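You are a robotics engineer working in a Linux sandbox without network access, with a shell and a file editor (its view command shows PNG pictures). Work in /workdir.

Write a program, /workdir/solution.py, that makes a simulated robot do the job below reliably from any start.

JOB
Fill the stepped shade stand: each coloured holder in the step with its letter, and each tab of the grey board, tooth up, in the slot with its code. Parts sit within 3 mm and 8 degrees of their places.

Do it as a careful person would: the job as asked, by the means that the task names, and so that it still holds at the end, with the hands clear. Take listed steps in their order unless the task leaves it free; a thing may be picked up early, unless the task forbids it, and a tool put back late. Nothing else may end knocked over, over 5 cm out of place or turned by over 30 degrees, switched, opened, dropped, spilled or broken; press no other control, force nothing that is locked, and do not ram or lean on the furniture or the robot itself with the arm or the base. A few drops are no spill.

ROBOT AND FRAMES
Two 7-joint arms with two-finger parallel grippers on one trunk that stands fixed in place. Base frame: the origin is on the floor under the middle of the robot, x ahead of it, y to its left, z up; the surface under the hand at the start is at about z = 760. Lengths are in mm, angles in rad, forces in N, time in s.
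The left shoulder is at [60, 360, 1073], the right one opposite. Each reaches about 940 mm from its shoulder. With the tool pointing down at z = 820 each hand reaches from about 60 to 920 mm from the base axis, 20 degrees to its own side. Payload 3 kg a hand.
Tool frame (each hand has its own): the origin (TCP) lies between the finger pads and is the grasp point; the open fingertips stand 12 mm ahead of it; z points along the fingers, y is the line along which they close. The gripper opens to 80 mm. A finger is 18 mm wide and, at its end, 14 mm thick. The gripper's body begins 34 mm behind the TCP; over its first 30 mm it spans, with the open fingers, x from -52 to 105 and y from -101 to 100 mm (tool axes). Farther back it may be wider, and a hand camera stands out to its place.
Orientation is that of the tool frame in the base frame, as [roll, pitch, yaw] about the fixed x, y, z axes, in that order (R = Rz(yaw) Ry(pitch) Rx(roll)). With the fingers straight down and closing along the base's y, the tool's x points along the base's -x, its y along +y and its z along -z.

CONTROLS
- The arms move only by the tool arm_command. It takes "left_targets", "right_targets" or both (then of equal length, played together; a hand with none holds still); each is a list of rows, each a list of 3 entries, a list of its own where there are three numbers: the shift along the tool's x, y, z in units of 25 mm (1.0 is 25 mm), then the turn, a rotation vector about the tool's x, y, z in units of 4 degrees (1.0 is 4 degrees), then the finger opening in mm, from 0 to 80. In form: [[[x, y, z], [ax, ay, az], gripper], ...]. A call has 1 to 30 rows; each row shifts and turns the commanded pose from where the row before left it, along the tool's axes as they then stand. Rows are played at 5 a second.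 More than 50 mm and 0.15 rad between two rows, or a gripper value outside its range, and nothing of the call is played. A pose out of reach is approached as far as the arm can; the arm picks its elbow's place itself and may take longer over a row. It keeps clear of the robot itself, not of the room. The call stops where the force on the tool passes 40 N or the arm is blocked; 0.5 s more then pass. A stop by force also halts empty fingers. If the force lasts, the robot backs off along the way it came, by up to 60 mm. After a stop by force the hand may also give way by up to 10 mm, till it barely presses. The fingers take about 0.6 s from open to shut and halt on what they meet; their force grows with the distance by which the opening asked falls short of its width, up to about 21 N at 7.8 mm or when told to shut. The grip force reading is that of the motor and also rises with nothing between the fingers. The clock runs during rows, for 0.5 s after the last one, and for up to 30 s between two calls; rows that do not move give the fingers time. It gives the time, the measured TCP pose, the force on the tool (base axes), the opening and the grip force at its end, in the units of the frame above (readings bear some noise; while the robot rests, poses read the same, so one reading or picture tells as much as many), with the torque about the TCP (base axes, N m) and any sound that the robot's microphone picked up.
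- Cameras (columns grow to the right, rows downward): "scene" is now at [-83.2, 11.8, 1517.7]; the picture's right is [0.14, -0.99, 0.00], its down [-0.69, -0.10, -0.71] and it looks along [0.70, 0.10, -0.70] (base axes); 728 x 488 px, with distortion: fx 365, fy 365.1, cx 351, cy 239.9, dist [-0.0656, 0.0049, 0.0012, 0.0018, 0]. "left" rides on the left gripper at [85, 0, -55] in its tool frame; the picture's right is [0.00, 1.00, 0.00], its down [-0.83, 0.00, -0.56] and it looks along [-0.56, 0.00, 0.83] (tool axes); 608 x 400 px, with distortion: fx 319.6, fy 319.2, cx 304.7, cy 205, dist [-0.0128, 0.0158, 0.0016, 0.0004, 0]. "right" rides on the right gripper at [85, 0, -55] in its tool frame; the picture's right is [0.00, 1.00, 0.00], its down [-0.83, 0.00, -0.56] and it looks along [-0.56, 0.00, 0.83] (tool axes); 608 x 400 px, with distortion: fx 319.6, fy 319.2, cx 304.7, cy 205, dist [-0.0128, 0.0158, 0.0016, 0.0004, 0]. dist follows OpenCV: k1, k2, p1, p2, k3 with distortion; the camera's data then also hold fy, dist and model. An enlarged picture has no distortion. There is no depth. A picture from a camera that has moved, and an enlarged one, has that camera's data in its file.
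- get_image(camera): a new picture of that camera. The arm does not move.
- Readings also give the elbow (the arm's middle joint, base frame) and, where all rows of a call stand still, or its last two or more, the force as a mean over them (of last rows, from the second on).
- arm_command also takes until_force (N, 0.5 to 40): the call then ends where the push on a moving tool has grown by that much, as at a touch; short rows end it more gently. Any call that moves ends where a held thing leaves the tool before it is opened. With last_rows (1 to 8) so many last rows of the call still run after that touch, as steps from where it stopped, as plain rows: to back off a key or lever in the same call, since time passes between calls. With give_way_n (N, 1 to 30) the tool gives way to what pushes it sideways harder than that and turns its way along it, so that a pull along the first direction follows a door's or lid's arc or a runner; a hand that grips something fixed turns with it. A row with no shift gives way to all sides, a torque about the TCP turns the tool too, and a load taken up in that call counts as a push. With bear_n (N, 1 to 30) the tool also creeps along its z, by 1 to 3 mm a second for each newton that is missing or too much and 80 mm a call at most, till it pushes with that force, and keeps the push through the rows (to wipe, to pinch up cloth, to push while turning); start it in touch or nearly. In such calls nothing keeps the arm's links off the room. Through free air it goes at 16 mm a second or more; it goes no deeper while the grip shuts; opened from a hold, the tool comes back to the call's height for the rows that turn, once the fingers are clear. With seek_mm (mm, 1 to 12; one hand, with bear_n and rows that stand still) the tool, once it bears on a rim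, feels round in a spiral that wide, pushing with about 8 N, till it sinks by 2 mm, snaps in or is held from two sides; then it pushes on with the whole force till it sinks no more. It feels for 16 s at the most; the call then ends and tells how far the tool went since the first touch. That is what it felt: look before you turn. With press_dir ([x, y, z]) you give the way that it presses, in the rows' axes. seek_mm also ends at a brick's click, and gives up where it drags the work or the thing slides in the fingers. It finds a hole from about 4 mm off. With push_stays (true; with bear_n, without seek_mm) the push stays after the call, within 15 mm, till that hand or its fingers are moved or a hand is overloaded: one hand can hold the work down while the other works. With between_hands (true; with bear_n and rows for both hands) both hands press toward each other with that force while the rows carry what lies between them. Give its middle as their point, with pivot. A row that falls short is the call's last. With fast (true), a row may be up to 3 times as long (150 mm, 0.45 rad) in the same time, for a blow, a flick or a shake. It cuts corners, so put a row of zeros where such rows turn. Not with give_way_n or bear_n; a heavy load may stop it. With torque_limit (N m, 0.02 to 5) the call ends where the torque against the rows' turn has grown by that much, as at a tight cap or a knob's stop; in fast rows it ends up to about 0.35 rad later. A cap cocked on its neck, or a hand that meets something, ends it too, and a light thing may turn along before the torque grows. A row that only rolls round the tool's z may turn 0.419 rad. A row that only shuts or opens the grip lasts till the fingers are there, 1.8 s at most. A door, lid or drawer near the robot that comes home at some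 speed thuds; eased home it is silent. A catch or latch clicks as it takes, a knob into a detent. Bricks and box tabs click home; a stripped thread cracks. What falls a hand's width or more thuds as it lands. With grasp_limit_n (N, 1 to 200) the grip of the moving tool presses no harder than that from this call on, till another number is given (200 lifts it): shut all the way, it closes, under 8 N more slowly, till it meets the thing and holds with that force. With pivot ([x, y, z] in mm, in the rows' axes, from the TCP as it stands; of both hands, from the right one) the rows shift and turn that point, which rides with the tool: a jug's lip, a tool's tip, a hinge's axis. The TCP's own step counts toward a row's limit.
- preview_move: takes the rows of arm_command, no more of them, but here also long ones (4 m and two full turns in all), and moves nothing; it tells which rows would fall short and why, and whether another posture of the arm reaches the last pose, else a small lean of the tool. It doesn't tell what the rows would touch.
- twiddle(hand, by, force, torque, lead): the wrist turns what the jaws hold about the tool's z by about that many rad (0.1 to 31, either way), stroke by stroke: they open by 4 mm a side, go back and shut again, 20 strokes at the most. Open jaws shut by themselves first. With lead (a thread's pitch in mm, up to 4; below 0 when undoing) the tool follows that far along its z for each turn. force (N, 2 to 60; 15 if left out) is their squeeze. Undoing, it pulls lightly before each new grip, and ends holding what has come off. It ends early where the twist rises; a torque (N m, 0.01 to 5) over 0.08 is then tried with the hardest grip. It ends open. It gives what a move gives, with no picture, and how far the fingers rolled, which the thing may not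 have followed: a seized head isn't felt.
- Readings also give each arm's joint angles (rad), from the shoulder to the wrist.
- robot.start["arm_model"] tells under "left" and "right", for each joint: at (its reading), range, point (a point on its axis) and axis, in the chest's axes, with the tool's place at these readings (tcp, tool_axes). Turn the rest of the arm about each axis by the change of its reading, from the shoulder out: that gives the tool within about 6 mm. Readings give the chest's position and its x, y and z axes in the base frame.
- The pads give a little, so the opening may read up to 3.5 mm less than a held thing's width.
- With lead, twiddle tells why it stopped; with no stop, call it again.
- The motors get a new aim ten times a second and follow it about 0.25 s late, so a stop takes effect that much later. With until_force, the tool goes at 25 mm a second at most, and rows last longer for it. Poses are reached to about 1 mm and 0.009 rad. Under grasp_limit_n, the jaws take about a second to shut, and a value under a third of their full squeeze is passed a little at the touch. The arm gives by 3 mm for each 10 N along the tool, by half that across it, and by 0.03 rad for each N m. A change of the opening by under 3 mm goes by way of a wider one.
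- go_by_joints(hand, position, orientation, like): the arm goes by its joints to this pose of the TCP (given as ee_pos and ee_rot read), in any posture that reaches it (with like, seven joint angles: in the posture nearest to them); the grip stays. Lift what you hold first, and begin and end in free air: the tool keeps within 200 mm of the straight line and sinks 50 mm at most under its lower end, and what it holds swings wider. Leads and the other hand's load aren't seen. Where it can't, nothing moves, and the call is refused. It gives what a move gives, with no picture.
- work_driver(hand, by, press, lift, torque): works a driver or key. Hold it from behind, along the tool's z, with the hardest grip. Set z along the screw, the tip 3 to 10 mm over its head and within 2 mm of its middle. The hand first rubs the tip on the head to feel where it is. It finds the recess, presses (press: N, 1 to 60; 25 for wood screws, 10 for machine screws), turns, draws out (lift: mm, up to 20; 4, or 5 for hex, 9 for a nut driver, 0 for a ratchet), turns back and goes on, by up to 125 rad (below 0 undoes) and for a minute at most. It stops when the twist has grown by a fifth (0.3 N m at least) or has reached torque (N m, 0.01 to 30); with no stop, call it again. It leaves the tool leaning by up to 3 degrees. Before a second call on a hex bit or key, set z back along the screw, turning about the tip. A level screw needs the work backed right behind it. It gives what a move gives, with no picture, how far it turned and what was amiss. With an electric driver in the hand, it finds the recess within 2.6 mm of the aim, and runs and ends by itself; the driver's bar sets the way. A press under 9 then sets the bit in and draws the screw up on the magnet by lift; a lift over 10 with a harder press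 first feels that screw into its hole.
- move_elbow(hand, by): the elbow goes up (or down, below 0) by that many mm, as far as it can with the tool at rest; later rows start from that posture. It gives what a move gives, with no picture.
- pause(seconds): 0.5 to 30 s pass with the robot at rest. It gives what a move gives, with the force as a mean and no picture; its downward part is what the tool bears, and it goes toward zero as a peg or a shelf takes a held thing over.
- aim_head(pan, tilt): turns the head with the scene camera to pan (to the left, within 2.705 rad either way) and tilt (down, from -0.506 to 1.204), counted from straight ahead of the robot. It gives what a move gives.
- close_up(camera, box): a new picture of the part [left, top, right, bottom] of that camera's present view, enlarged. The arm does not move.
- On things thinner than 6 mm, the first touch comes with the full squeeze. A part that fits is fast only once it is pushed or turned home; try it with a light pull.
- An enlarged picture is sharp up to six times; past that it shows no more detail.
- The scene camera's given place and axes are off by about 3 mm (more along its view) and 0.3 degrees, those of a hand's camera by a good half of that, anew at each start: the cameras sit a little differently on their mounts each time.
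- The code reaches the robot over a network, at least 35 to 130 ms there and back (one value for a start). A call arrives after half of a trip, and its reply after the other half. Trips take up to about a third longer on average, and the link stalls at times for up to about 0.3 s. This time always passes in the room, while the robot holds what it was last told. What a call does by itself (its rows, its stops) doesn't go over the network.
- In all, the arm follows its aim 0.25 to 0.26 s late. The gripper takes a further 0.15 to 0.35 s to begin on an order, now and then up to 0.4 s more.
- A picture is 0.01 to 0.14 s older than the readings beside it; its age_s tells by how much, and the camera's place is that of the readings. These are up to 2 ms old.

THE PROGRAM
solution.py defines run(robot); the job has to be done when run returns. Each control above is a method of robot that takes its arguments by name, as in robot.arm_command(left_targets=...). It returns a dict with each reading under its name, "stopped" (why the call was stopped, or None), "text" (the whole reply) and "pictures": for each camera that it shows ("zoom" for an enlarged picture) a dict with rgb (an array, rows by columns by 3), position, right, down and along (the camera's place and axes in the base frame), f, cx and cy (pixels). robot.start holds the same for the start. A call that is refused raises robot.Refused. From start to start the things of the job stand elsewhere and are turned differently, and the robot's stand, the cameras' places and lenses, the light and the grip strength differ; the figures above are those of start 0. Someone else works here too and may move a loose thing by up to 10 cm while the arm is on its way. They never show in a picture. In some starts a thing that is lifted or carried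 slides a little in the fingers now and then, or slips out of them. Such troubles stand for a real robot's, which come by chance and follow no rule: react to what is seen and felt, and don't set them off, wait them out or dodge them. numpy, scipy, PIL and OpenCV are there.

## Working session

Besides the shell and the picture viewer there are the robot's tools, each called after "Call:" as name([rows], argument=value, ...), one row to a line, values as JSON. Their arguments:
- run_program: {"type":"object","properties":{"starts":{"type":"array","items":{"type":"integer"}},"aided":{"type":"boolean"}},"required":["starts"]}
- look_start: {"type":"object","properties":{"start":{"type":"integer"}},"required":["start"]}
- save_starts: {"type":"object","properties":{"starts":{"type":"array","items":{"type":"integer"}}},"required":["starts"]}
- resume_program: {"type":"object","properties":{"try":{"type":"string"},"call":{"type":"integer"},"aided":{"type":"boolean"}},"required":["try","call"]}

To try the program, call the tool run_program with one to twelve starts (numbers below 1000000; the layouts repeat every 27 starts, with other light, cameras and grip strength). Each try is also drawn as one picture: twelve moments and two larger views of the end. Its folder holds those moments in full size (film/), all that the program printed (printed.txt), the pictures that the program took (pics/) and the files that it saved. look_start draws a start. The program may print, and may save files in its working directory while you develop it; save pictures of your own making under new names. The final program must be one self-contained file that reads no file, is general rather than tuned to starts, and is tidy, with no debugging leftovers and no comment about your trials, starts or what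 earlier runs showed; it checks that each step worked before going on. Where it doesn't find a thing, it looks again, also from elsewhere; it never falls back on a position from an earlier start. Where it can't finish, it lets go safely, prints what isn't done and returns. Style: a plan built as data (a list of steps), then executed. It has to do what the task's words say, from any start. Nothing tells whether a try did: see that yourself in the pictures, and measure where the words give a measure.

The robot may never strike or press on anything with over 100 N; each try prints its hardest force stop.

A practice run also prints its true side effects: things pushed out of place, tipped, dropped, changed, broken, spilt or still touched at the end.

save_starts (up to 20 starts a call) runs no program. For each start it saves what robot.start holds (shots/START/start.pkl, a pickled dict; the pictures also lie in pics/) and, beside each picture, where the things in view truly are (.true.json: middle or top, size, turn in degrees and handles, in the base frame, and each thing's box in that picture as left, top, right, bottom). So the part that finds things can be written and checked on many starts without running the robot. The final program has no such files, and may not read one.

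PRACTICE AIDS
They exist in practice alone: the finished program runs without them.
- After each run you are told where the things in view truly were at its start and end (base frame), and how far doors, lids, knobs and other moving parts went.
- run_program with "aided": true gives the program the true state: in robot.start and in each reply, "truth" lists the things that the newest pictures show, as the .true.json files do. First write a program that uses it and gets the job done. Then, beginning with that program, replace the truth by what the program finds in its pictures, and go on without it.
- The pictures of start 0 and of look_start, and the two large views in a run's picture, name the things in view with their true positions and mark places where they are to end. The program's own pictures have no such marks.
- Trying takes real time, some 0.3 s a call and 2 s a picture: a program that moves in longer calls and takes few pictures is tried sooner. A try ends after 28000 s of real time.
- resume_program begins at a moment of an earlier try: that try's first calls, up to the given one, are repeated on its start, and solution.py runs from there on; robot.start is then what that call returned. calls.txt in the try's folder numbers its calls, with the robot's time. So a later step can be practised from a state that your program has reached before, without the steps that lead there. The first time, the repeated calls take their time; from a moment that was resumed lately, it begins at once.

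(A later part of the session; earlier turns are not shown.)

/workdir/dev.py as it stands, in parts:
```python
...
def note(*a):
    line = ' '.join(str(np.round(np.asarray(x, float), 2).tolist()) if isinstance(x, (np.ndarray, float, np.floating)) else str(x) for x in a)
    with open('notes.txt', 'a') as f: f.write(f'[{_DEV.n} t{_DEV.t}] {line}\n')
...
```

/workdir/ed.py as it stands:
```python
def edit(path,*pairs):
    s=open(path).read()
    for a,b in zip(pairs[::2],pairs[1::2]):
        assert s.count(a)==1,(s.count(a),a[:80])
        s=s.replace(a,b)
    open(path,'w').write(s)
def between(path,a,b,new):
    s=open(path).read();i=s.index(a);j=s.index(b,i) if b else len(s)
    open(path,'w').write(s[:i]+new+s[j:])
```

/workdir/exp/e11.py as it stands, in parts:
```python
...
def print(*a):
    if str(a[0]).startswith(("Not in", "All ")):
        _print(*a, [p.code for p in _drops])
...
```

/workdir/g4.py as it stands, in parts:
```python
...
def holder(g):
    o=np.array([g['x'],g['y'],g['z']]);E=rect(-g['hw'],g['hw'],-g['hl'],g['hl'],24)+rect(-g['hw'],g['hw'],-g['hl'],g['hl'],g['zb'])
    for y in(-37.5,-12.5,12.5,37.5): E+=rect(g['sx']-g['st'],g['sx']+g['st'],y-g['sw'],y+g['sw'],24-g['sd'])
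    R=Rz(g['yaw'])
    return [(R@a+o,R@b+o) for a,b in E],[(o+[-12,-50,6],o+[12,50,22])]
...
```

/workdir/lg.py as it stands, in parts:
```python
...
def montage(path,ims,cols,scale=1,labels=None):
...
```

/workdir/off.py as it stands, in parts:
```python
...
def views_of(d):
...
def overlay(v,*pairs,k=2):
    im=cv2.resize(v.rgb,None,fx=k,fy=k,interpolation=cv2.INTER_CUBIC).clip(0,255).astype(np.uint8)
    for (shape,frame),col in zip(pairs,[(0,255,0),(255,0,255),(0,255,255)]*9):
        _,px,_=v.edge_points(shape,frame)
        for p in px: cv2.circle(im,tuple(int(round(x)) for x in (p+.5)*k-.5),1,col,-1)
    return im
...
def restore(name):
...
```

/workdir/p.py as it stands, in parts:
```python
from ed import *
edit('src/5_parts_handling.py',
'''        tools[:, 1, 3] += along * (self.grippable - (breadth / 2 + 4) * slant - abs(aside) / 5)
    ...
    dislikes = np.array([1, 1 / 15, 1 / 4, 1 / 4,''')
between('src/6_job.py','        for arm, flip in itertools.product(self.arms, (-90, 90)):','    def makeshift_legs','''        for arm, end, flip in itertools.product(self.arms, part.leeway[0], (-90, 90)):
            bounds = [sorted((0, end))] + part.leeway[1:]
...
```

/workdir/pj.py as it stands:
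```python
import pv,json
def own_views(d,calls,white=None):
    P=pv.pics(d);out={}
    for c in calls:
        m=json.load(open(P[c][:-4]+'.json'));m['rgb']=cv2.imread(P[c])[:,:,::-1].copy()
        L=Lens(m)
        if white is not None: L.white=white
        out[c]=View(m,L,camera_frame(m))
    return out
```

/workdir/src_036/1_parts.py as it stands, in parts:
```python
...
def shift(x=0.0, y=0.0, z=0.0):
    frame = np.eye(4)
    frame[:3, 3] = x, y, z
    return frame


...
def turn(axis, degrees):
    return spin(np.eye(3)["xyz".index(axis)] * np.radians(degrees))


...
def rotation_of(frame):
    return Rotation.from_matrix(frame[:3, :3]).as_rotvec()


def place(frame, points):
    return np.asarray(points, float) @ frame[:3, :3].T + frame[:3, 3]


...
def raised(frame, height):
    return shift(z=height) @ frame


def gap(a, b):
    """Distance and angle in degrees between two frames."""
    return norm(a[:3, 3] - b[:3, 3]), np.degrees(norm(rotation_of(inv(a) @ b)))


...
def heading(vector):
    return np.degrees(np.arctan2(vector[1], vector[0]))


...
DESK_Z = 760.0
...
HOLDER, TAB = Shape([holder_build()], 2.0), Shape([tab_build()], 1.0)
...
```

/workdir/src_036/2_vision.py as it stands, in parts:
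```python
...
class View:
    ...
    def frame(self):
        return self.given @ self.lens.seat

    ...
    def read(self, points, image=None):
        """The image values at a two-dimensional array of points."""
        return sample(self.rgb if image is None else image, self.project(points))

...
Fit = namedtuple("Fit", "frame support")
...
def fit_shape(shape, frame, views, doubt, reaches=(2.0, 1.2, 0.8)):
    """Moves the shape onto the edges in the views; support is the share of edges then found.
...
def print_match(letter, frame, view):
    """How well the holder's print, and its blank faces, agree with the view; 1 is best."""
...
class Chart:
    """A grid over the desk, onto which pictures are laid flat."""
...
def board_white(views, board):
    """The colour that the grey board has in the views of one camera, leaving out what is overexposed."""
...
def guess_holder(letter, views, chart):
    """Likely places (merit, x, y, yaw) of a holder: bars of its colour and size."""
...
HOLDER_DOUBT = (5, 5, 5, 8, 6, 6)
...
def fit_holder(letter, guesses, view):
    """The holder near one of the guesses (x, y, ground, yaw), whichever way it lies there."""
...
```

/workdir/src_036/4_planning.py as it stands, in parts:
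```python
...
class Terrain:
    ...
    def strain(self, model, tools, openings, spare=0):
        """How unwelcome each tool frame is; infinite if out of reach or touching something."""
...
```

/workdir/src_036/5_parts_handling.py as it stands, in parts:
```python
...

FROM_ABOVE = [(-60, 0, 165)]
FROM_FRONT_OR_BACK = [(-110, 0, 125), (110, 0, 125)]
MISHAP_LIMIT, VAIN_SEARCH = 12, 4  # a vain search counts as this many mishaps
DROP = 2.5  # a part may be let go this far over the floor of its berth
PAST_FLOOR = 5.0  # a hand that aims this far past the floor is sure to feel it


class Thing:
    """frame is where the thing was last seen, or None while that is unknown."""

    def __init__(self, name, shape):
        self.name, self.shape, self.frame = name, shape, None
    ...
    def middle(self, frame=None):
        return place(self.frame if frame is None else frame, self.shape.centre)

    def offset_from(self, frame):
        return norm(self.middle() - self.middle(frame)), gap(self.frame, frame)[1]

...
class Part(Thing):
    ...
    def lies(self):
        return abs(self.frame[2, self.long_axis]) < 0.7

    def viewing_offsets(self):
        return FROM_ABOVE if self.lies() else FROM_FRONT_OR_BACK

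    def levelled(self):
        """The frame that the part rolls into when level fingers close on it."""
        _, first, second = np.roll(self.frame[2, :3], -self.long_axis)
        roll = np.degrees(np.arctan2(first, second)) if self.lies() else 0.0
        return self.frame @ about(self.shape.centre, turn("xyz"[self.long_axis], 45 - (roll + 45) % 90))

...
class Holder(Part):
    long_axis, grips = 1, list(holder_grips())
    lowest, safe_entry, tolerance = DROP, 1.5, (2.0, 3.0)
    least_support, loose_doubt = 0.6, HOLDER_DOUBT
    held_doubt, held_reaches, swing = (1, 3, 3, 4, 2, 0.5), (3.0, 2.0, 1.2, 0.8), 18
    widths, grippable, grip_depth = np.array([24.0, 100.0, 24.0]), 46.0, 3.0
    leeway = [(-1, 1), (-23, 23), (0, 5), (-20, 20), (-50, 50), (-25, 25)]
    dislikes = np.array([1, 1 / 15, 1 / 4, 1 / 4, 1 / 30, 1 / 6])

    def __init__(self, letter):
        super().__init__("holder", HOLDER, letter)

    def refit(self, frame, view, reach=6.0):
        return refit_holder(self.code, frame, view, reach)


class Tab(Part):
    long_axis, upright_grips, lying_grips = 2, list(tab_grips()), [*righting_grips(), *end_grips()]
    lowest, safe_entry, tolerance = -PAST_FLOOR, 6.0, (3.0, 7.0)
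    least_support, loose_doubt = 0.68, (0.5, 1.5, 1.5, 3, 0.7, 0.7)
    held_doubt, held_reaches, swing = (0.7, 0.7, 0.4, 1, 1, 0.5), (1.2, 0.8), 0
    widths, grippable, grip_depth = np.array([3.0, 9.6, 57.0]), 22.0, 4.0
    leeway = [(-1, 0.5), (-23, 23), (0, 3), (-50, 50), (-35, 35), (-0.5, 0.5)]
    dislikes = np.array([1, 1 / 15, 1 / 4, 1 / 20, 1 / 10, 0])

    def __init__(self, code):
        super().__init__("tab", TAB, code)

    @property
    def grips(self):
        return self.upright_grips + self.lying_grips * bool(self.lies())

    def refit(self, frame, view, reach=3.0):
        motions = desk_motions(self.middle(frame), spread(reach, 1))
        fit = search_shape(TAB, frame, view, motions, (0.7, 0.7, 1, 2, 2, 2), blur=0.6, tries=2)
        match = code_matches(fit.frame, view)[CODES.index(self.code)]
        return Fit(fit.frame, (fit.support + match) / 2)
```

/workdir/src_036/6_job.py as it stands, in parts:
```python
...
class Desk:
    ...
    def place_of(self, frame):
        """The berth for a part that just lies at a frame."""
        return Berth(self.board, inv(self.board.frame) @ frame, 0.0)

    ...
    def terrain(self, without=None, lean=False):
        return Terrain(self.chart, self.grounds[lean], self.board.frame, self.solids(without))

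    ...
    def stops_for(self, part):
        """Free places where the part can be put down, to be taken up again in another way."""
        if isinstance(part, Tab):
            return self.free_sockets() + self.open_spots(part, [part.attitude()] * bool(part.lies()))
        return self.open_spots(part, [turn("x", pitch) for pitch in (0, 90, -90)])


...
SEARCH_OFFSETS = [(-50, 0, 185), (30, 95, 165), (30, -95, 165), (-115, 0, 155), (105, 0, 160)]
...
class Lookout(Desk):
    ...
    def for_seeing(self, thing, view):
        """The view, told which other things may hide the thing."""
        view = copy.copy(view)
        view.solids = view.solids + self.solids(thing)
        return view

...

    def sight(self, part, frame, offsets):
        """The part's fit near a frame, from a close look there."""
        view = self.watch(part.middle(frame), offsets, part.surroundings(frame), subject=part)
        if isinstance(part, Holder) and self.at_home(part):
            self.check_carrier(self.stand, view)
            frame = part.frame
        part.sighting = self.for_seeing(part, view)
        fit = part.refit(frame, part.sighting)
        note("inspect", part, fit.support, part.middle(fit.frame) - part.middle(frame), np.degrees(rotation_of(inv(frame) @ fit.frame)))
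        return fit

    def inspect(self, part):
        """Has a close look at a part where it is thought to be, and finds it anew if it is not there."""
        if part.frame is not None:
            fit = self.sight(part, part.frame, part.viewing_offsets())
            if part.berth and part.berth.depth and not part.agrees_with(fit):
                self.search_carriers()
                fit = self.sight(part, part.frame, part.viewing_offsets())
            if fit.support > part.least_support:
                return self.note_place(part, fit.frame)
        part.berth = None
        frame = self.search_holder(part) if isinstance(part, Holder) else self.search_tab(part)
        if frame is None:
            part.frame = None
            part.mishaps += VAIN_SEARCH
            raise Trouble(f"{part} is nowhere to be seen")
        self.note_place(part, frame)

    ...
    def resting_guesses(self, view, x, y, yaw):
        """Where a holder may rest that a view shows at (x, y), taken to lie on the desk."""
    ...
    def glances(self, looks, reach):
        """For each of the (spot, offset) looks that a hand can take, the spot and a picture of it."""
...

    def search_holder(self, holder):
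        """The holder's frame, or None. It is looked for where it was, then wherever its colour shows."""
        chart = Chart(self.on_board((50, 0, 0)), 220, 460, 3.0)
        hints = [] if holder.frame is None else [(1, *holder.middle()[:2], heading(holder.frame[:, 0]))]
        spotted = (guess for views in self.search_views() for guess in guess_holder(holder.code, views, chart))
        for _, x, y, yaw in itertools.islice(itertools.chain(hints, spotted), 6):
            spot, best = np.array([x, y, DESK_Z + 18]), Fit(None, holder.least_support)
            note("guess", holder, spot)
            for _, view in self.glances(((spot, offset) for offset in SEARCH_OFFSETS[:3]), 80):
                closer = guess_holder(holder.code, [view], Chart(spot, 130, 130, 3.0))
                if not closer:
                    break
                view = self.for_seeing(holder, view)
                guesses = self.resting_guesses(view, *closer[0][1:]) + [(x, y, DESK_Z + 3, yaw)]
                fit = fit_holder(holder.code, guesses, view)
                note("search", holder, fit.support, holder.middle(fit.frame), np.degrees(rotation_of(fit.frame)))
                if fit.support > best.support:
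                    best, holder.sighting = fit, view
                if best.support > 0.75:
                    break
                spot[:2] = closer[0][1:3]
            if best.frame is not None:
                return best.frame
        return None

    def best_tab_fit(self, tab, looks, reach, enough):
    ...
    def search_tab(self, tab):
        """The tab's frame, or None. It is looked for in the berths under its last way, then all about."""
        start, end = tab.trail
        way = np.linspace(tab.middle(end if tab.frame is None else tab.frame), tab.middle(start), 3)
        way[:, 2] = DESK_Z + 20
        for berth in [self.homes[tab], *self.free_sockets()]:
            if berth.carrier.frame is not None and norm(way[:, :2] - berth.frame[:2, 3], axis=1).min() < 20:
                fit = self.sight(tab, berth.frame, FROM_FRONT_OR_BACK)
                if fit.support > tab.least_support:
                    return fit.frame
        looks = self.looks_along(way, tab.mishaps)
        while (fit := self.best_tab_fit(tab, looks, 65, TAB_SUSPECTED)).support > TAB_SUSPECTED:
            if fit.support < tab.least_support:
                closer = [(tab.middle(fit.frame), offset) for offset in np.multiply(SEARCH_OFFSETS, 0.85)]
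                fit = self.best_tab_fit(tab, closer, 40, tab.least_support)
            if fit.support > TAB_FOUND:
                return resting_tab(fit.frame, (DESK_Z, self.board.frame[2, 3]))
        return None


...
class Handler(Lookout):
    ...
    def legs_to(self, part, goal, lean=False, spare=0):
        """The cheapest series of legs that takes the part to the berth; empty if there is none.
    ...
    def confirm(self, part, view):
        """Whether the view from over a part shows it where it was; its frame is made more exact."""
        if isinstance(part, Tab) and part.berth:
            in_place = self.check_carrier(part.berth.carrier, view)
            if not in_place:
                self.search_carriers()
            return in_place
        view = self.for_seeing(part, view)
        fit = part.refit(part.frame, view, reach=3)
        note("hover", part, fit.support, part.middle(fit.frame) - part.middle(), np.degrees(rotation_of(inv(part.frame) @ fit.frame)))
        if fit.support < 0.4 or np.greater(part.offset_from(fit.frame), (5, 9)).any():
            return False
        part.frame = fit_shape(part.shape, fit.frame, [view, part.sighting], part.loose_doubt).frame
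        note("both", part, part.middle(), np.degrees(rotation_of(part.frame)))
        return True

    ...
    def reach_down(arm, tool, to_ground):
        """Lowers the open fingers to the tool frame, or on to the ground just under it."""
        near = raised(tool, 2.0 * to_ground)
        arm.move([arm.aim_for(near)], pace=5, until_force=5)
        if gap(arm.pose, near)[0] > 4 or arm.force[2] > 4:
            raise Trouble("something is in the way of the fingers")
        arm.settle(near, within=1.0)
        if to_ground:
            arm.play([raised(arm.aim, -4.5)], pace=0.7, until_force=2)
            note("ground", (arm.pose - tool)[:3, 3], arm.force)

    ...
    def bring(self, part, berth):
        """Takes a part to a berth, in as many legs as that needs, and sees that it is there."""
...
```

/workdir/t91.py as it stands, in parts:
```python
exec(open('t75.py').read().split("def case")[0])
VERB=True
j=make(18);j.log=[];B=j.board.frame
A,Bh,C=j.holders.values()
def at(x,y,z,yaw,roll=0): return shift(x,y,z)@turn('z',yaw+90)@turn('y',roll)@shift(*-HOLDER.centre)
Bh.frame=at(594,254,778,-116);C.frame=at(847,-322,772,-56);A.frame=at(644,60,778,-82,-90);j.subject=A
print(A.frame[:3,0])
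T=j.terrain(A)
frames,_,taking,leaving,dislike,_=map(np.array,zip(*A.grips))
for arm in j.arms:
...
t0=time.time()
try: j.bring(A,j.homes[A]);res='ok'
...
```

```bash
cd /workdir; sed -n 100,315p src/1_parts.py | cut -c1-140 | grep -v '^    "' | head -190
```

```text
def spread(limit, step):
    count = int(round(limit / step))
    return np.arange(-count, count + 1) * step


def batches(items, size):
    return [items[first:first + size] for first in range(0, len(items), size)]


DOWN = turn("y", 180)


# ---------------------------------------------------------------------------- the parts

def loop(corners):
    return list(zip(corners, corners[1:] + corners[:1]))


def outline(x0, x1, y0, y1, z):
    return loop([(x0, y0, z), (x1, y0, z), (x1, y1, z), (x0, y1, z)])


def keyed_outline(x, half_x, half_y, cut, z):
    side = [(x - half_x, half_y), (x + half_x - cut, half_y), (x + half_x, half_y - cut)]
    return loop([(a, b, z) for a, b in side] + [(a, -b, z) for a, b in side[::-1]])


def uprights(half_x, half_y, z0, z1, x=0.0, y=0.0):
    return [((x + a, y + b, z0), (x + a, y + b, z1))
            for a in (-half_x, half_x) for b in (-half_y, half_y)]


def block(half_x, half_y, z0, z1, x=0.0, y=0.0):
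    return (x - half_x, y - half_y, z0), (x + half_x, y + half_y, z1)


def corners_of(box):
    return np.array(list(itertools.product(*np.transpose(box))))


def skin(box, spacing):
    ticks = [np.linspace(a, b, int(np.ceil((b - a) / spacing)) + 1) for a, b in zip(*box)]
    points = np.stack(np.meshgrid(*ticks), -1).reshape(-1, 3)
    return points[((points == box[0]) | (points == box[1])).any(1)]


class Shape:

    def __init__(self, builds, spacing):
        boxes, edges = (sum(lists, []) for lists in zip(*builds))
        self.boxes = np.array(boxes, float)
        self.centre = (self.boxes[:, 0].min(0) + self.boxes[:, 1].max(0)) / 2
        self.corners = np.vstack([corners_of(box) for box in self.boxes])
        self.skin = np.vstack([skin(box, 2 * spacing) for box in self.boxes])
        points, tangents = [], []
        for start, end in np.array(edges, float):
            length = norm(end - start)
            count = max(2, int(length / spacing))
            margin = min(0.2, 1.0 / length)
            share = margin + (1 - 2 * margin) * (np.arange(count) + 0.5) / count
            points.append(start + share[:, None] * (end - start))
            tangents.append(np.tile((end - start) / length, (count, 1)))
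        self.points, self.tangents = np.vstack(points), np.vstack(tangents)

    def joined(self, other, offset):
        """This shape with the boxes and edges of another one, set at an offset."""
        both = copy.copy(self)
        both.boxes = np.vstack([self.boxes, other.boxes + offset])
        both.points = np.vstack([self.points, other.points[::2] + offset])
        both.tangents = np.vstack([self.tangents, other.tangents[::2]])
        return both


DESK_Z = 760.0
LETTERS = "ABC"
CODES = [letter + digit for letter in LETTERS for digit in "1234"]

# Board frame: the middle of its top; x runs up the steps, y along them to the left.
# The stand's frame is the same as long as nobody has shifted it on the board.
BOARD_HALF = (100.0, 205.0)
BOARD_THICKNESS = 6.0
STEPS = [(-6.0, 10.0), (32.0, 21.0), (70.0, 32.0)]
LETTER_PATCH_Y = 59.5
SOCKETS = [(x, side * y) for side in (1, -1) for x in (8.0, 60.0) for y in (108.0, 142.0, 176.0)]
SOCKET_DEPTH = 12.0
POCKET_DEPTH = 6.0

# Holder frame: the middle of its sole; x runs from the codes to the slots, slot 1 lies at +y.
HOLDER_HEIGHT = 24.0
SLOT_X = 6.1
SLOT_Y = {"1": 37.5, "2": 12.5, "3": -12.5, "4": -37.5}
SLOT_DEPTH = 14.0

# Tab frame: the middle of its lower end; x runs through the flat handle, z up to the tooth.
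TAB_HALF = (1.5, 4.8)
TAB_SHOULDER = 42.0
TAB_LENGTH = 57.0
TAB_BAND = (17.5, 24.0)
TAB_REST, TAB_SLANT = 2.5, 2.1  # lying flat: the height of its middle, and how the tooth props it up


def board_build():
    boxes, edges = [block(*BOARD_HALF, -BOARD_THICKNESS, 0)], []
    for x, y in SOCKETS:
        boxes.append(block(5, 8.1, 0, SOCKET_DEPTH, x, y))
        edges += outline(x - 5, x + 5, y - 8.1, y + 8.1, SOCKET_DEPTH)
        edges += uprights(5, 8.1, 0, SOCKET_DEPTH, x, y)
    return boxes, edges


def stand_build():
    boxes, edges = [], []
    for x, z in STEPS:
        boxes += [block(19, 68, 0, z, x), block(8.3, 50.3, z, z + 6, x - 4),
                  block(12.3, 42.3, z, z + 6, x)]
        edges += outline(x - 19, x + 19, -68, 68, z) + keyed_outline(x, 12.3, 50.3, 8, z + 6.2)
        for y in (-LETTER_PATCH_Y, LETTER_PATCH_Y):
            edges += outline(x - 8, x + 8, y - 6.5, y + 6.5, z)
    return boxes, edges


def holder_build():
    boxes = [block(12, 50, 6, 24), block(5.4, 46.4, 0, 6, -3), block(8.4, 40.4, 0, 6)]
    edges = outline(-12, 12, -50, 50, 24) + outline(-12, 12, -50, 50, 6) + uprights(12, 50, 6, 24)
    edges += keyed_outline(0, 8.4, 46.4, 6, 0)
    edges += [((-12, y, 24), (12, y, 24)) for y in (-25, 0, 25)]
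    for y in SLOT_Y.values():
        edges += outline(SLOT_X - 2.1, SLOT_X + 2.1, y - 5.4, y + 5.4, 23.8)
    return boxes, edges


def tab_build():
    x, y = TAB_HALF
    boxes = [block(x, y, 0, TAB_SHOULDER), block(3.3, 3.6, 46, 52), block(1.5, 4.3, 52, TAB_LENGTH)]
    edges = uprights(x, y, 0, TAB_SHOULDER) + outline(-x, x, -y, y, 0)
    edges += outline(-x, x, -y, y, TAB_SHOULDER)
    edges += [((side, -y, z), (side, y, z)) for side in (-x, x) for z in TAB_BAND]
    return boxes, edges


BOARD, STAND = Shape([board_build()], 1.5), Shape([stand_build()], 3.0)
BOARD_WITH_STAND = Shape([board_build(), stand_build()], 3.0)
HOLDER, TAB = Shape([holder_build()], 2.0), Shape([tab_build()], 1.0)

# The printed characters as pen strokes, 10 units high: (width, strokes).
GLYPHS = {
                 (3.8, 8.2), (3.8, 6.4), (2.5, 5.4)]]),
                 (3.3, .9), (3.9, 1.7), (3.9, 3.2)]]),
                 (1.1, .9), (4.1, .9)]]),
                 (4, 4.4), (4, 1.8), (3.3, .9), (1.7, .9), (1, 1.8), (1, 3.2)]]),
}
PRINT_SCALE = 4

# A flat patch on a part: its middle, its reading directions and its size.
Face = namedtuple("Face", "middle right up width height")


def face_points(face):
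    across = (np.arange(int(face.width * PRINT_SCALE)) + 0.5) / PRINT_SCALE - face.width / 2
    down = (np.arange(int(face.height * PRINT_SCALE)) + 0.5) / PRINT_SCALE - face.height / 2
    return (np.array(face.middle) + across[None, :, None] * np.array(face.right)
            - down[:, None, None] * np.array(face.up))


def printed(face, words, size):
    fine = 4 * PRINT_SCALE
    ink = np.zeros((int(face.height * fine), int(face.width * fine)), np.uint8)
    unit = size / 10
    for text, right, up in words:
        left = right - unit * (sum(GLYPHS[c][0] + 0.7 for c in text) - 0.7) / 2
        for width, strokes in (GLYPHS[c] for c in text):
            for stroke in strokes:
                xy = np.array(stroke) * unit + (left, up - size / 2)
                pixels = (xy * (1, -1) + (face.width / 2, face.height / 2)) * fine
                cv2.polylines(ink, [pixels.astype(np.int32)], False, 255, int(1.9 * unit * fine))
            left += unit * (width + 0.7)
    shape = (int(face.width * PRINT_SCALE), int(face.height * PRINT_SCALE))
    return cv2.resize(ink, shape, interpolation=cv2.INTER_AREA).astype(np.float32) / 255


def holder_faces(letter):
    top = Face((0, 0, 24), (0, -1, 0), (1, 0, 0), 96, 22)
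    front = Face((-12, 0, 15), (0, -1, 0), (0, 0, 1), 96, 15)
    back = Face((12, 0, 15), (0, 1, 0), (0, 0, 1), 96, 15)
    sole = Face((0, 0, 0), (0, 1, 0), (1, 0, 0), 78, 14)
    top_ink = printed(top, [(letter + d, -y, -5.0) for d, y in SLOT_Y.items()], 10)
    spots = face_points(top)
    for y in SLOT_Y.values():
        top_ink[(abs(spots[..., 0] - SLOT_X) < 2.1) & (abs(spots[..., 1] - y) < 5.4)] = 1
    front_ink = printed(front, [(letter + d, -y, 0.8) for d, y in SLOT_Y.items()], 10)
```

```bash
cd /workdir; cat > t95.py <<'E'
exec(open('t91.py').read().split("print(A.frame")[0]);exec(open('pj.py').read())
true=A.frame
V=own_views('runs/040_start50022',[111,115,118,121]);w=board_white([V[111]],B)
fits=[];views=[]
for c in (115,118,121):
    v=V[c];v.lens.white=w;spot=np.array([660,60,778.])
    closer=guess_holder('A',[v],Chart(spot,130,130,3.0));v=j.for_seeing(A,v);views.append(v)
    t0=time.time();fit=fit_holder('A',j.resting_guesses(v,*closer[0][1:]),v);fits.append(fit)
    A.frame=fit.frame
    print(c,round(fit.support,2),A.middle(fit.frame),'x',fit.frame[:3,0],'z',fit.frame[:3,2], 'legs',len(j.legs_to(A,j.homes[A])),round(time.time()-t0))
for f in [f.frame for f in fits]+[true]:
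    g=fit_shape(HOLDER,f,views,HOLDER_DOUBT,(5,3,2,1.2,0.8))
    print(g.support,[round(print_match('A',g.frame,v),2) for v in views],A.middle(g.frame),g.frame[:3,0],g.frame[:3,2])
E
python3 t95.py 2>&1 | tail -20; sed -n 308,316p src/1_parts.py
```

```text
     rests [0.53, 0.5, 0.49, 0.4, 0.39, 0.37] 24
115 0.54 [646.5   60.66 775.93] x [-0.  0.  1.] z [-0.99 -0.13 -0.  ] legs 0 8
     rests [0.64, 0.54, 0.45, 0.44, 0.41, 0.41] 48
118 0.64 [642.44  60.21 775.99] x [-0.  0.  1.] z [-0.99 -0.14 -0.  ] legs 0 14
     rests [0.56, 0.44, 0.36, 0.34, 0.33, 0.33] 48
121 0.56 [644.31  63.39 774.95] x [ 0.01 -0.01  1.  ] z [-0.99 -0.14  0.01] legs 0 15
0.5320886814469078 [np.float64(0.37), np.float64(0.14), np.float64(0.14)] [645.37  61.17 778.04] [-0.01  0.    1.  ] [-0.99 -0.14 -0.01]
0.47883597883597884 [np.float64(-0.5), np.float64(0.3), np.float64(-0.5)] [643.72  61.19 777.11] [-0.11 -0.03  0.99] [-0.98 -0.14 -0.11]
0.519208381839348 [np.float64(0.29), np.float64(0.27), np.float64(0.15)] [644.71  61.71 778.75] [0.01 0.01 1.  ] [-0.99 -0.14  0.02]
0.5477855477855478 [np.float64(0.3), np.float64(0.31), np.float64(0.14)] [644.61  61.76 780.29] [ 0.   -0.01  1.  ] [-0.99 -0.15  0.  ]
    return Face((side * TAB_HALF[0], 0, z), (0, 0, 1), (0, -side, 0), length, 8.5)


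HOLDER_FACES = {letter: holder_faces(letter) for letter in LETTERS}
TAB_INK = {code: printed(tab_face(-1, 0, 12), [(code, 0, 0)], 8.6) for code in CODES}
TAB_CODE_Z = 33.2
```

```bash
cd /workdir; python3 t91.py 2>&1 | grep -v makeshift | tail; cat > t96.py <<'E'
exec(open('t91.py').read().split("print(A.frame")[0])
print(A.frame[:3,0],A.frame[:3,2])
for xyz in ((644,60,778),(642.4,60.2,776),(644.3,63.4,775)):
    A.frame=at(*xyz,-82,-90);A.berth=None;j.log=[]
    T=j.terrain(A);frames,_,taking,leaving,dislike,_=map(np.array,zip(*A.grips))
    dep=[np.isfinite(T.strain(arm.model,A.levelled()@frames,taking)).sum() for arm in j.arms]
    arr=[np.isfinite(T.strain(arm.model,raised(j.homes[A].frame,DROP)@frames,leaving)).sum() for arm in j.arms]
    print(xyz,dep,arr,len(j.stops_for(A)),len(j.legs_to(A,j.homes[A])))
    try: j.bring(A,j.homes[A]);res='ok'
    except Trouble as e: res='FAIL'
    print(res,j.log)
E
python3 t96.py 2>&1 | tail -50
```

```text
[0. 0. 1.]
left 0 []
right 0 []
[[-58.0, 0.0, 12.0], [-82.0, -0.0, 12.0], [-40.0, -135.0, 12.0], [-44.0, -127.0, 12.0], [-60.0, -127.0, 12.0], [-64.0, -135.0, 12.0], [-60.0, -143.0, 12.0], [-44.0, -143.0, 12.0], [-40.0, 135.0, 12.0], [-60.0, 143.0, 12.0], [-64.0, 135.0, 12.0], [-44.0, 127.0, 12.0]]
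ok ['l+6@45m', 'l@20', 'l@37'] 23.865507125854492
[0. 0. 1.] [-0.99 -0.14  0.  ]
(644, 60, 778) [np.int64(0), np.int64(0)] [np.int64(70), np.int64(56)] 60 0
     makeshift holder A left -90 16.6 [-0.2, -0.3, 4.9, -8.9, 16.6, -10.8]
     makeshift holder A left 90 20.0 [-0.2, -0.0, 5.0, -6.1, -35.8, -12.8]
     makeshift holder A left -90 3.2 [1.0, -1.7, 1.9, 0.3, 6.4, -0.5]
     makeshift holder A left 90 4.4 [1.0, 0.6, 3.8, 0.4, -17.1, 2.7]
     makeshift holder A right -90 50.0 [-0.1, 0.1, 4.9, -0.4, 33.9, -4.3]
     makeshift holder A right 90 12.2 [-0.0, 0.0, 4.9, -5.2, -15.5, -10.2]
     makeshift holder A right -90 10.2 [0.7, -0.9, 4.9, -9.9, 24.2, -8.4]
     makeshift holder A right 90 3.5 [1.0, 0.8, 3.8, -0.0, 1.0, 1.6]
ok ['l+6@45m', 'l@20', 'l@37']
(642.4, 60.2, 776) [np.int64(0), np.int64(0)] [np.int64(70), np.int64(56)] 60 0
     makeshift holder A left -90 52.6 [-0.0, -0.5, 5.0, 0.1, 30.4, -1.2]
     makeshift holder A left 90 52.2 [-0.0, 0.2, 5.0, 0.7, -28.9, -1.2]
     makeshift holder A left -90 2.7 [1.0, -0.1, 4.6, -0.1, 13.0, 0.2]
     makeshift holder A left 90 4.3 [0.6, -0.0, 4.1, -1.3, -33.1, 0.0]
     makeshift holder A right -90 52.7 [-0.1, 0.2, 4.8, 0.1, 28.8, -2.1]
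     makeshift holder A right 90 51.6 [-0.0, 1.8, 5.0, 0.3, -28.5, -1.3]
     makeshift holder A right -90 3.8 [0.8, -0.3, 3.8, -0.3, 22.3, 0.4]
     makeshift holder A right 90 3.0 [0.8, 0.9, 3.5, 0.1, -0.0, -0.2]
ok ['l+13@44m', 'l@20', 'l@37']
(644.3, 63.4, 775) [np.int64(0), np.int64(0)] [np.int64(70), np.int64(56)] 60 0
     makeshift holder A left -90 55.2 [-0.0, -4.9, 4.9, 0.6, 28.7, -0.9]
     makeshift holder A left 90 54.6 [-0.0, 11.2, 4.9, -0.1, -39.0, -0.2]
     makeshift holder A left -90 3.6 [1.0, -0.6, 4.9, -0.0, 2.9, 0.4]
     makeshift holder A left 90 6.0 [1.0, 0.6, 5.0, -0.2, -20.1, -0.4]
     makeshift holder A right -90 55.0 [-0.0, -3.9, 5.0, 1.2, 27.2, -0.8]
     makeshift holder A right 90 54.2 [-0.0, 1.8, 4.8, 0.8, -26.8, -1.2]
     makeshift holder A right -90 5.0 [1.0, -0.2, 4.9, -0.1, 15.6, -0.5]
     makeshift holder A right 90 6.4 [1.0, 0.6, 4.9, -1.4, -21.3, 0.1]
ok ['l+3@45m', 'l@20', 'l@37']
```

```bash
cd /workdir; cat ed.py; grep -n "def heading" -A4 src/1_parts.py; grep -n "FROM_ABOVE\|FROM_FRONT_OR_BACK\|viewing_offsets\|\.sight(" src/*.py; cat > p1.py <<'E'
from ed import edit
edit('src/5_parts_handling.py',
'''FROM_ABOVE = [(-60, 0, 165)]
FROM_FRONT_OR_BACK = [(-110, 0, 125), (110, 0, 125)]
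''','''FROM_ABOVE = (-60, 0, 165)
''',
'''PAST_FLOOR = 5.0  # a hand that aims this far past the floor is sure to feel it

''','''PAST_FLOOR = 5.0  # a hand that aims this far past the floor is sure to feel it


def from_side(yaw):
    return place(turn("z", yaw), (110, 0, 125))

''',
'''    def viewing_offsets(self):
        return FROM_ABOVE if self.lies() else FROM_FRONT_OR_BACK
''','''    def viewing_offsets(self, local):
        """From where the print is best seen, given the part's frame on the board."""
        sides = self.printed_sides @ local[:3, :3].T
        highest = sides[:, 2].max()
        if highest > 0.7:
            return [FROM_ABOVE]
        return [from_side(heading(side)) for side in sides if side[2] > highest - 0.4]
''',
'''    least_support, loose_doubt = 0.6, HOLDER_DOUBT
''','''    printed_sides = np.array([(0, 0, 1), (-1, 0, 0)])
    least_support, loose_doubt = 0.6, HOLDER_DOUBT
''',
'''    least_support, loose_doubt = 0.68,''','''    printed_sides = np.array([(-1, 0, 0), (1, 0, 0)])
    least_support, loose_doubt = 0.68,''')
edit('src/6_job.py',
'''    def sight(self, part, frame, offsets):
        """The part's fit near a frame, from a close look there."""
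''','''    def sight(self, part, frame):
        """The part's fit near a frame, from a close look there."""
        offsets = part.viewing_offsets(self.place_of(frame).local)
''',
'''            fit = self.sight(part, part.frame, part.viewing_offsets())
            if part.berth''','''            fit = self.sight(part, part.frame)
            if part.berth''',
'''                fit = self.sight(part, part.frame, part.viewing_offsets())
''','''                fit = self.sight(part, part.frame)
''',
'''self.sight(tab, berth.frame, FROM_FRONT_OR_BACK)''','''self.sight(tab, berth.frame)''',
'''    def search_holder(self, holder):
''','''    def holder_near(self, holder, x, y, yaw):
        """The holder's frame near a guess, or None; it is looked at from above and, in doubt, from both sides."""
        spot, best, views = np.array([x, y, DESK_Z + 18]), Fit(None, holder.least_support), []
        sides = [1.15 * from_side(yaw + flip - heading(self.board.frame[:, 0])) for flip in (0, 180)]
        for _, view in self.glances(((spot, offset) for offset in [SEARCH_OFFSETS[0], *sides]), 80):
            closer = guess_holder(holder.code, [view], Chart(spot, 130, 130, 3.0))
            if closer:
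                views.append(self.for_seeing(holder, view))
                guesses = self.resting_guesses(view, *closer[0][1:]) + [(*spot[:2], DESK_Z + 3, yaw)]
                fit = fit_holder(holder.code, guesses, views[-1])
                note("search", holder, fit.support, holder.middle(fit.frame), np.degrees(rotation_of(fit.frame)))
                if fit.support > best.support:
                    best, holder.sighting = fit, views[-1]
                if len(views) == 1:
                    *spot[:2], yaw = closer[0][1:]
            if best.support > 0.75 or not views:
                break
        if best.frame is None or len(views) == 1:
            return best.frame
        return fit_shape(HOLDER, best.frame, views, HOLDER_DOUBT, (4.0, 2.0, 1.2, 0.8)).frame

    def search_holder(self, holder):
''',
'''        for _, x, y, yaw in itertools.islice(itertools.chain(hints, spotted), 6):
            spot, best = np.array([x, y, DESK_Z + 18]), Fit(None, holder.least_support)
            note("guess", holder, spot)
            for _, view in self.glances(((spot, offset) for offset in SEARCH_OFFSETS[:3]), 80):
                closer = guess_holder(holder.code, [view], Chart(spot, 130, 130, 3.0))
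                if not closer:
                    break
                view = self.for_seeing(holder, view)
                guesses = self.resting_guesses(view, *closer[0][1:]) + [(x, y, DESK_Z + 3, yaw)]
                fit = fit_holder(holder.code, guesses, view)
                note("search", holder, fit.support, holder.middle(fit.frame), np.degrees(rotation_of(fit.frame)))
                if fit.support > best.support:
                    best, holder.sighting = fit, view
                if best.support > 0.75:
                    break
                spot[:2] = closer[0][1:3]
            if best.frame is not None:
                return best.frame
        return None
''','''        for _, x, y, yaw in itertools.islice(itertools.chain(hints, spotted), 6):
            note("guess", holder, x, y, yaw)
            frame = self.holder_near(holder, x, y, yaw)
            if frame is not None:
                return frame
        return None
''',
'''heading(holder.frame[:, 0]))]
''','''heading(holder.frame[:, 1]) - 90)]
''',
'''                closer = [(tab.middle(fit.frame), offset) for offset in np.multiply(SEARCH_OFFSETS, 0.85)]
''','''                offsets = [*tab.viewing_offsets(self.place_of(fit.frame).local), *np.multiply(SEARCH_OFFSETS, 0.85)]
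                closer = [(tab.middle(fit.frame), offset) for offset in offsets]
''',
'''        if fit.support < 0.4 or np.greater(part.offset_from(fit.frame), (5, 9)).any():
            return False
''','''        seen = fit.support > 0.4 or fit_shape(part.shape, fit.frame, [view], part.loose_doubt).support > 0.55
        if not seen or np.greater(part.offset_from(fit.frame), (5, 9)).any():
            return False
''',
'''gap(arm.pose, near)[0] > 4 or''','''gap(arm.pose, near)[0] > 6 or''')
E
python3 p1.py; grep -h "hover\|inspect holder A\|search holder A" runs/041*/notes.txt | head -20
```

```text
def edit(path,*pairs):
    s=open(path).read()
    for a,b in zip(pairs[::2],pairs[1::2]):
        assert s.count(a)==1,(s.count(a),a[:80])
        s=s.replace(a,b)
    open(path,'w').write(s)
def between(path,a,b,new):
    s=open(path).read();i=s.index(a);j=s.index(b,i) if b else len(s)
    open(path,'w').write(s[:i]+new+s[j:])
96:def heading(vector):
97-    return np.degrees(np.arctan2(vector[1], vector[0]))
98-
99-
100-def spread(limit, step):
src/5_parts_handling.py:3:FROM_ABOVE = [(-60, 0, 165)]
src/5_parts_handling.py:4:FROM_FRONT_OR_BACK = [(-110, 0, 125), (110, 0, 125)]
src/5_parts_handling.py:51:    def viewing_offsets(self):
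src/5_parts_handling.py:52:        return FROM_ABOVE if self.lies() else FROM_FRONT_OR_BACK
src/6_job.py:240:            fit = self.sight(part, part.frame, part.viewing_offsets())
src/6_job.py:243:                fit = self.sight(part, part.frame, part.viewing_offsets())
src/6_job.py:337:                fit = self.sight(tab, berth.frame, FROM_FRONT_OR_BACK)
[97 t364.0] search holder A 0.59 [646.93, 62.54, 771.94] [6.38, -96.46, 6.03]
[99 t376.6] search holder A 0.68 [643.97, 59.86, 778.29] [6.15, -89.69, 6.04]
[101 t398.9] search holder A 0.66 [643.79, 60.48, 777.93] [6.35, -89.42, 6.44]
[110 t453.9] hover holder A 0.4 [-0.12, -0.45, -0.12] [0.11, -0.75, 0.19]
[123 t478.8] inspect holder A 0.73 [0.21, -1.09, -0.02] [-0.13, -0.39, 0.53]
[126 t493.1] hover holder A 0.4 [-0.29, -0.38, -0.63] [-0.23, -0.19, -0.82]
[128 t496.2] inspect holder A 0.73 [0.01, -0.27, -0.25] [-0.2, 0.55, -0.52]
[130 t505.7] hover holder A 0.37 [-0.52, -0.16, 0.4] [-0.05, -0.48, 0.31]
[132 t508.9] inspect holder A 0.73 [-0.03, -0.12, -0.26] [-0.03, -0.01, -0.21]
[134 t518.6] hover holder A 0.37 [-0.24, 0.22, -0.18] [-0.0, -0.63, -0.22]
[136 t521.8] inspect holder A 0.73 [-0.11, 0.77, 0.12] [-0.16, -0.01, -0.34]
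[138 t531.6] hover holder A 0.38 [-0.29, -0.85, -0.06] [0.15, -0.66, 0.12]
[140 t535.0] inspect holder A 0.73 [0.07, -0.67, 0.11] [0.24, -0.05, 0.35]
[142 t544.4] hover holder A 0.38 [-0.23, -0.22, -0.16] [-0.08, -0.49, -0.19]
[144 t547.5] inspect holder A 0.73 [0.23, 0.43, -0.34] [-0.12, 0.04, -0.12]
[146 t556.1] hover holder A 0.38 [-0.55, -0.52, 0.2] [0.02, -0.73, -0.07]
[148 t559.2] inspect holder A 0.73 [-0.38, -0.5, 0.37] [0.05, 0.04, -0.02]
[150 t567.9] hover holder A 0.37 [-0.08, -0.28, 0.27] [0.0, -0.66, 0.58]
[152 t571.0] inspect holder A 0.73 [0.2, 0.35, 0.17] [-0.16, 0.06, -0.31]
[154 t579.6] hover holder A 0.37 [-0.64, -0.11, -0.45] [0.11, -0.77, 0.25]
```

```bash
cd /workdir; cat > p2.py <<'E'
from ed import between
between('src/6_job.py','    def holder_near(','    def search_holder(','''    def holder_near(self, holder, x, y, yaw):
        """The holder's frame near a guess, or None; it is looked at from above and, in doubt, from both sides."""
        best, views = Fit(None, holder.least_support), []
        for side in (None, 0, 180):
            spot, turned = np.array([x, y, DESK_Z + 18]), yaw - heading(self.board.frame[:, 0])
            offset = SEARCH_OFFSETS[0] if side is None else 1.15 * from_side(turned + side)
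            for _, view in self.glances([(spot, offset)], 80):
                closer = guess_holder(holder.code, [view], Chart(spot, 130, 130, 3.0))
                if not closer and not views:
                    return None
                guesses = [(x, y, DESK_Z + 3, yaw)]
                if not views:
                    _, x, y, yaw = closer[0]
                views.append(self.for_seeing(holder, view))
                fit = fit_holder(holder.code, self.resting_guesses(views[0], x, y, yaw) + guesses, views[-1])
                note("search", holder, fit.support, holder.middle(fit.frame), np.degrees(rotation_of(fit.frame)))
                if fit.support > best.support:
                    best, holder.sighting = fit, views[-1]
            if best.support > 0.75:
                break
        if best.frame is None or len(views) == 1:
            return best.frame
        return fit_shape(HOLDER, best.frame, views, HOLDER_DOUBT, (4.0, 2.0, 1.2, 0.8)).frame

''')
E
python3 p2.py; cat > t97.py <<'E'
exec(open('off.py').read())
j=restore('041');d=glob.glob('runs/041*')[0];st,lens,V=views_of(d);A=j.holders['A']
for a in j.arms: lens[a.side].seat,lens[a.side].white=a.lens.seat,a.lens.white
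print(A.middle())
for c in (110,123,126,130):
    v=j.for_seeing(A,V['all'][c]);f=A.refit(A.frame,v,3);print(c,f.support,fit_shape(HOLDER,f.frame,[v],A.loose_doubt).support,print_match('A',f.frame,v))
    for off in ((-40,0),(-15,10),(0,25),(30,0)):
        f=A.refit(shift(*off)@A.frame,v,3);print('   wrong',off,round(f.support,2),round(fit_shape(HOLDER,f.frame,[v],A.loose_doubt).support,2),A.middle(f.frame)-A.middle()-(*off,0))
lg.montage('v/a.png',[overlay(V['all'][c],(HOLDER,A.frame),k=1) for c in (110,123)],2,1,['']*2)
E
python3 t97.py; grep -h " search holder" runs/03[0-6]*/notes.txt | awk '{print $6}' | sort -n | uniq -c | head -50 | tr '\n' ';'
```

```text
[643.97  59.86 778.29]
110 0.40434917499942163 1.0 -0.1848500370979309
   wrong (-40, 0) -0.13 0.29 [2.39 2.57 3.79]
   wrong (-15, 10) 0.0 0.51 [ 3.05  3.03 -1.73]
   wrong (0, 25) 0.32 0.72 [-3.18 -0.78 -0.77]
   wrong (30, 0) 0.37 0.34 [2.64 2.29 5.04]
123 0.07310637156155726 0.296969696969697 -0.12487159422628305
   wrong (-40, 0) -0.09 0.33 [-0.37 -1.14 -7.44]
   wrong (-15, 10) -0.03 0.25 [-4.16 -2.49 -2.61]
   wrong (0, 25) 0.01 0.26 [-3.93  0.38  5.21]
   wrong (30, 0) 0.12 0.46 [ 2.54 -2.7   0.95]
126 0.5445230783224106 0.636 0.44504615664482117
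   wrong (-40, 0) -0.12 0.27 [-2.9  -2.99 -4.23]
   wrong (-15, 10) -0.15 0.24 [-1.26  5.92  0.58]
   wrong (0, 25) -0.01 0.23 [1.27 1.7  5.48]
   wrong (30, 0) -0.11 0.29 [3.18 2.73 3.62]
130 0.38278330470386307 0.6907894736842105 0.08793503046035767
   wrong (-40, 0) -0.12 0.25 [-3.01 -2.72 -4.12]
   wrong (-15, 10) -0.15 0.18 [ 0.23 -1.98  5.24]
   wrong (0, 25) -0.0 0.23 [1.1  0.64 4.95]
   wrong (30, 0) -0.1 0.29 [2.4  4.01 4.87]
      1 0.53;      1 0.62;      1 0.68;      3 0.8;      3 0.81;      2 0.82;      3 0.83;      8 0.84;      2 0.85;      4 0.86;      9 0.87;      8 0.88;     12 0.89;     19 0.9;      5 0.91;      7 0.92;      7 0.93;      3 0.94;      2 0.95;
```

View /workdir/v/a.png

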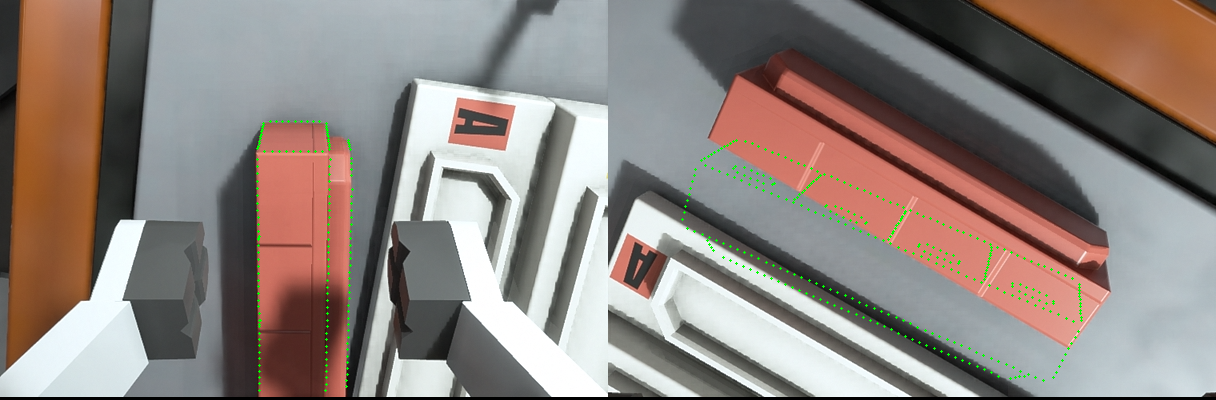

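```bash
cd /workdir; cat > t98.py <<'E'
exec(open('off.py').read())
j=restore('041');d=glob.glob('runs/041*')[0];st,lens,V=views_of(d);A=j.holders['A']
for a in j.arms: lens[a.side].seat,lens[a.side].white=a.lens.seat,a.lens.white
v=j.for_seeing(A,V['all'][123]);g=guess_holder('A',[v],Chart(A.middle(),130,130,3.0))[0]
f=fit_holder('A',j.resting_guesses(v,*g[1:]),v);A.frame=f.frame;print(f.support,A.middle())
for c in (126,130,134,138):
    v=j.for_seeing(A,V['all'][c]);f=A.refit(A.frame,v,3);print(c,f.support,fit_shape(HOLDER,f.frame,[v],A.loose_doubt).support,print_match('A',f.frame,v))
E
python3 t98.py; cat exp/e10.py 2>/dev/null | head -60; ls exp
```

```text
def _end_test(self, code):
    tab = self.tabs[code]
    leg = self.legs_to(tab, self.homes[tab])[0]
    self.pick(leg.arm, tab, leg.grip)
    self.travel(leg.arm, self.board.frame @ shift(-60, 25, 3) @ turn("z", 90) @ turn("y", -20) @ leg.grip.frame)
    leg.arm.set_fingers(70.0)
    self.let_go(leg.arm)
    self.inspect(tab)
    every = list(end_grips())
    for cost in (3, 4.5, 6, 3):
        tab.lying_grips, tab.upright_grips = [g for g in every if g.cost == cost], []
        try:
            spots = [s for s in self.open_spots(tab, [tab.attitude()]) if gap(s.frame, tab.frame)[1] > 30]
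            for spot in spots:
                legs = self.legs_to(tab, spot)
                if len(legs) == 1:
                    note("ENDTEST", cost)
                    self.carry(tab, legs[0])
                    break
            else:
                note("ENDTEST none", cost)
        finally:
            del tab.lying_grips, tab.upright_grips
    self.bring(tab, self.homes[tab])
PLAN = PLAN[:11] + [Step("end test", _end_test, ("A1",), False)] + FILLING["A"] + PLAN[-1:]
ATTEMPTS = 1
013_start0.pkl
013_start12.pkl
013_start21.pkl
013_start3.pkl
014_start0.pkl
014_start18.pkl
014_start26.pkl
014_start9.pkl
H0.npy
H18.npy
H26.npy
H9.npy
e1.py
e10.py
e11.py
e12.py
e2.py
e3.py
e4.py
e5.py
e6.py
e7.py
e8.py
e9.py
final_026.py
guess.pkl
hull.py
pts0.npy
pts18.npy
pts26.npy
pts9.npy
scan_018_start36.pkl
scan_019_start139.pkl
scan_019_start149.pkl
scan_019_start155.pkl
scan_019_start160.pkl
snap_020_start171.pkl
snap_020_start198.pkl
snap_021_start225.pkl
snap_021_start252.pkl
snap_022_start306_145.pkl
snap_034_start1089_261.pkl
snap_034_start1089_326.pkl
snap_034_start1089_378.pkl
snap_034_start1203_312.pkl
snap_034_start1203_336.pkl
snap_034_start1203_356.pkl
snap_041.pkl
solution_023.py
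stub.py
t75a.txtTraceback (most recent call last):
  File "/workdir/t98.py", line 4, in <module>
    v=j.for_seeing(A,V['all'][123]);g=guess_holder('A',[v],Chart(A.middle(),130,130,3.0))[0]
                                      ~~~~~~~~~~~~~~~~~~~~~~~~~~~~~~~~~~~~~~~~~~~~~~~~~~~^^^
IndexError: list index out of range
```

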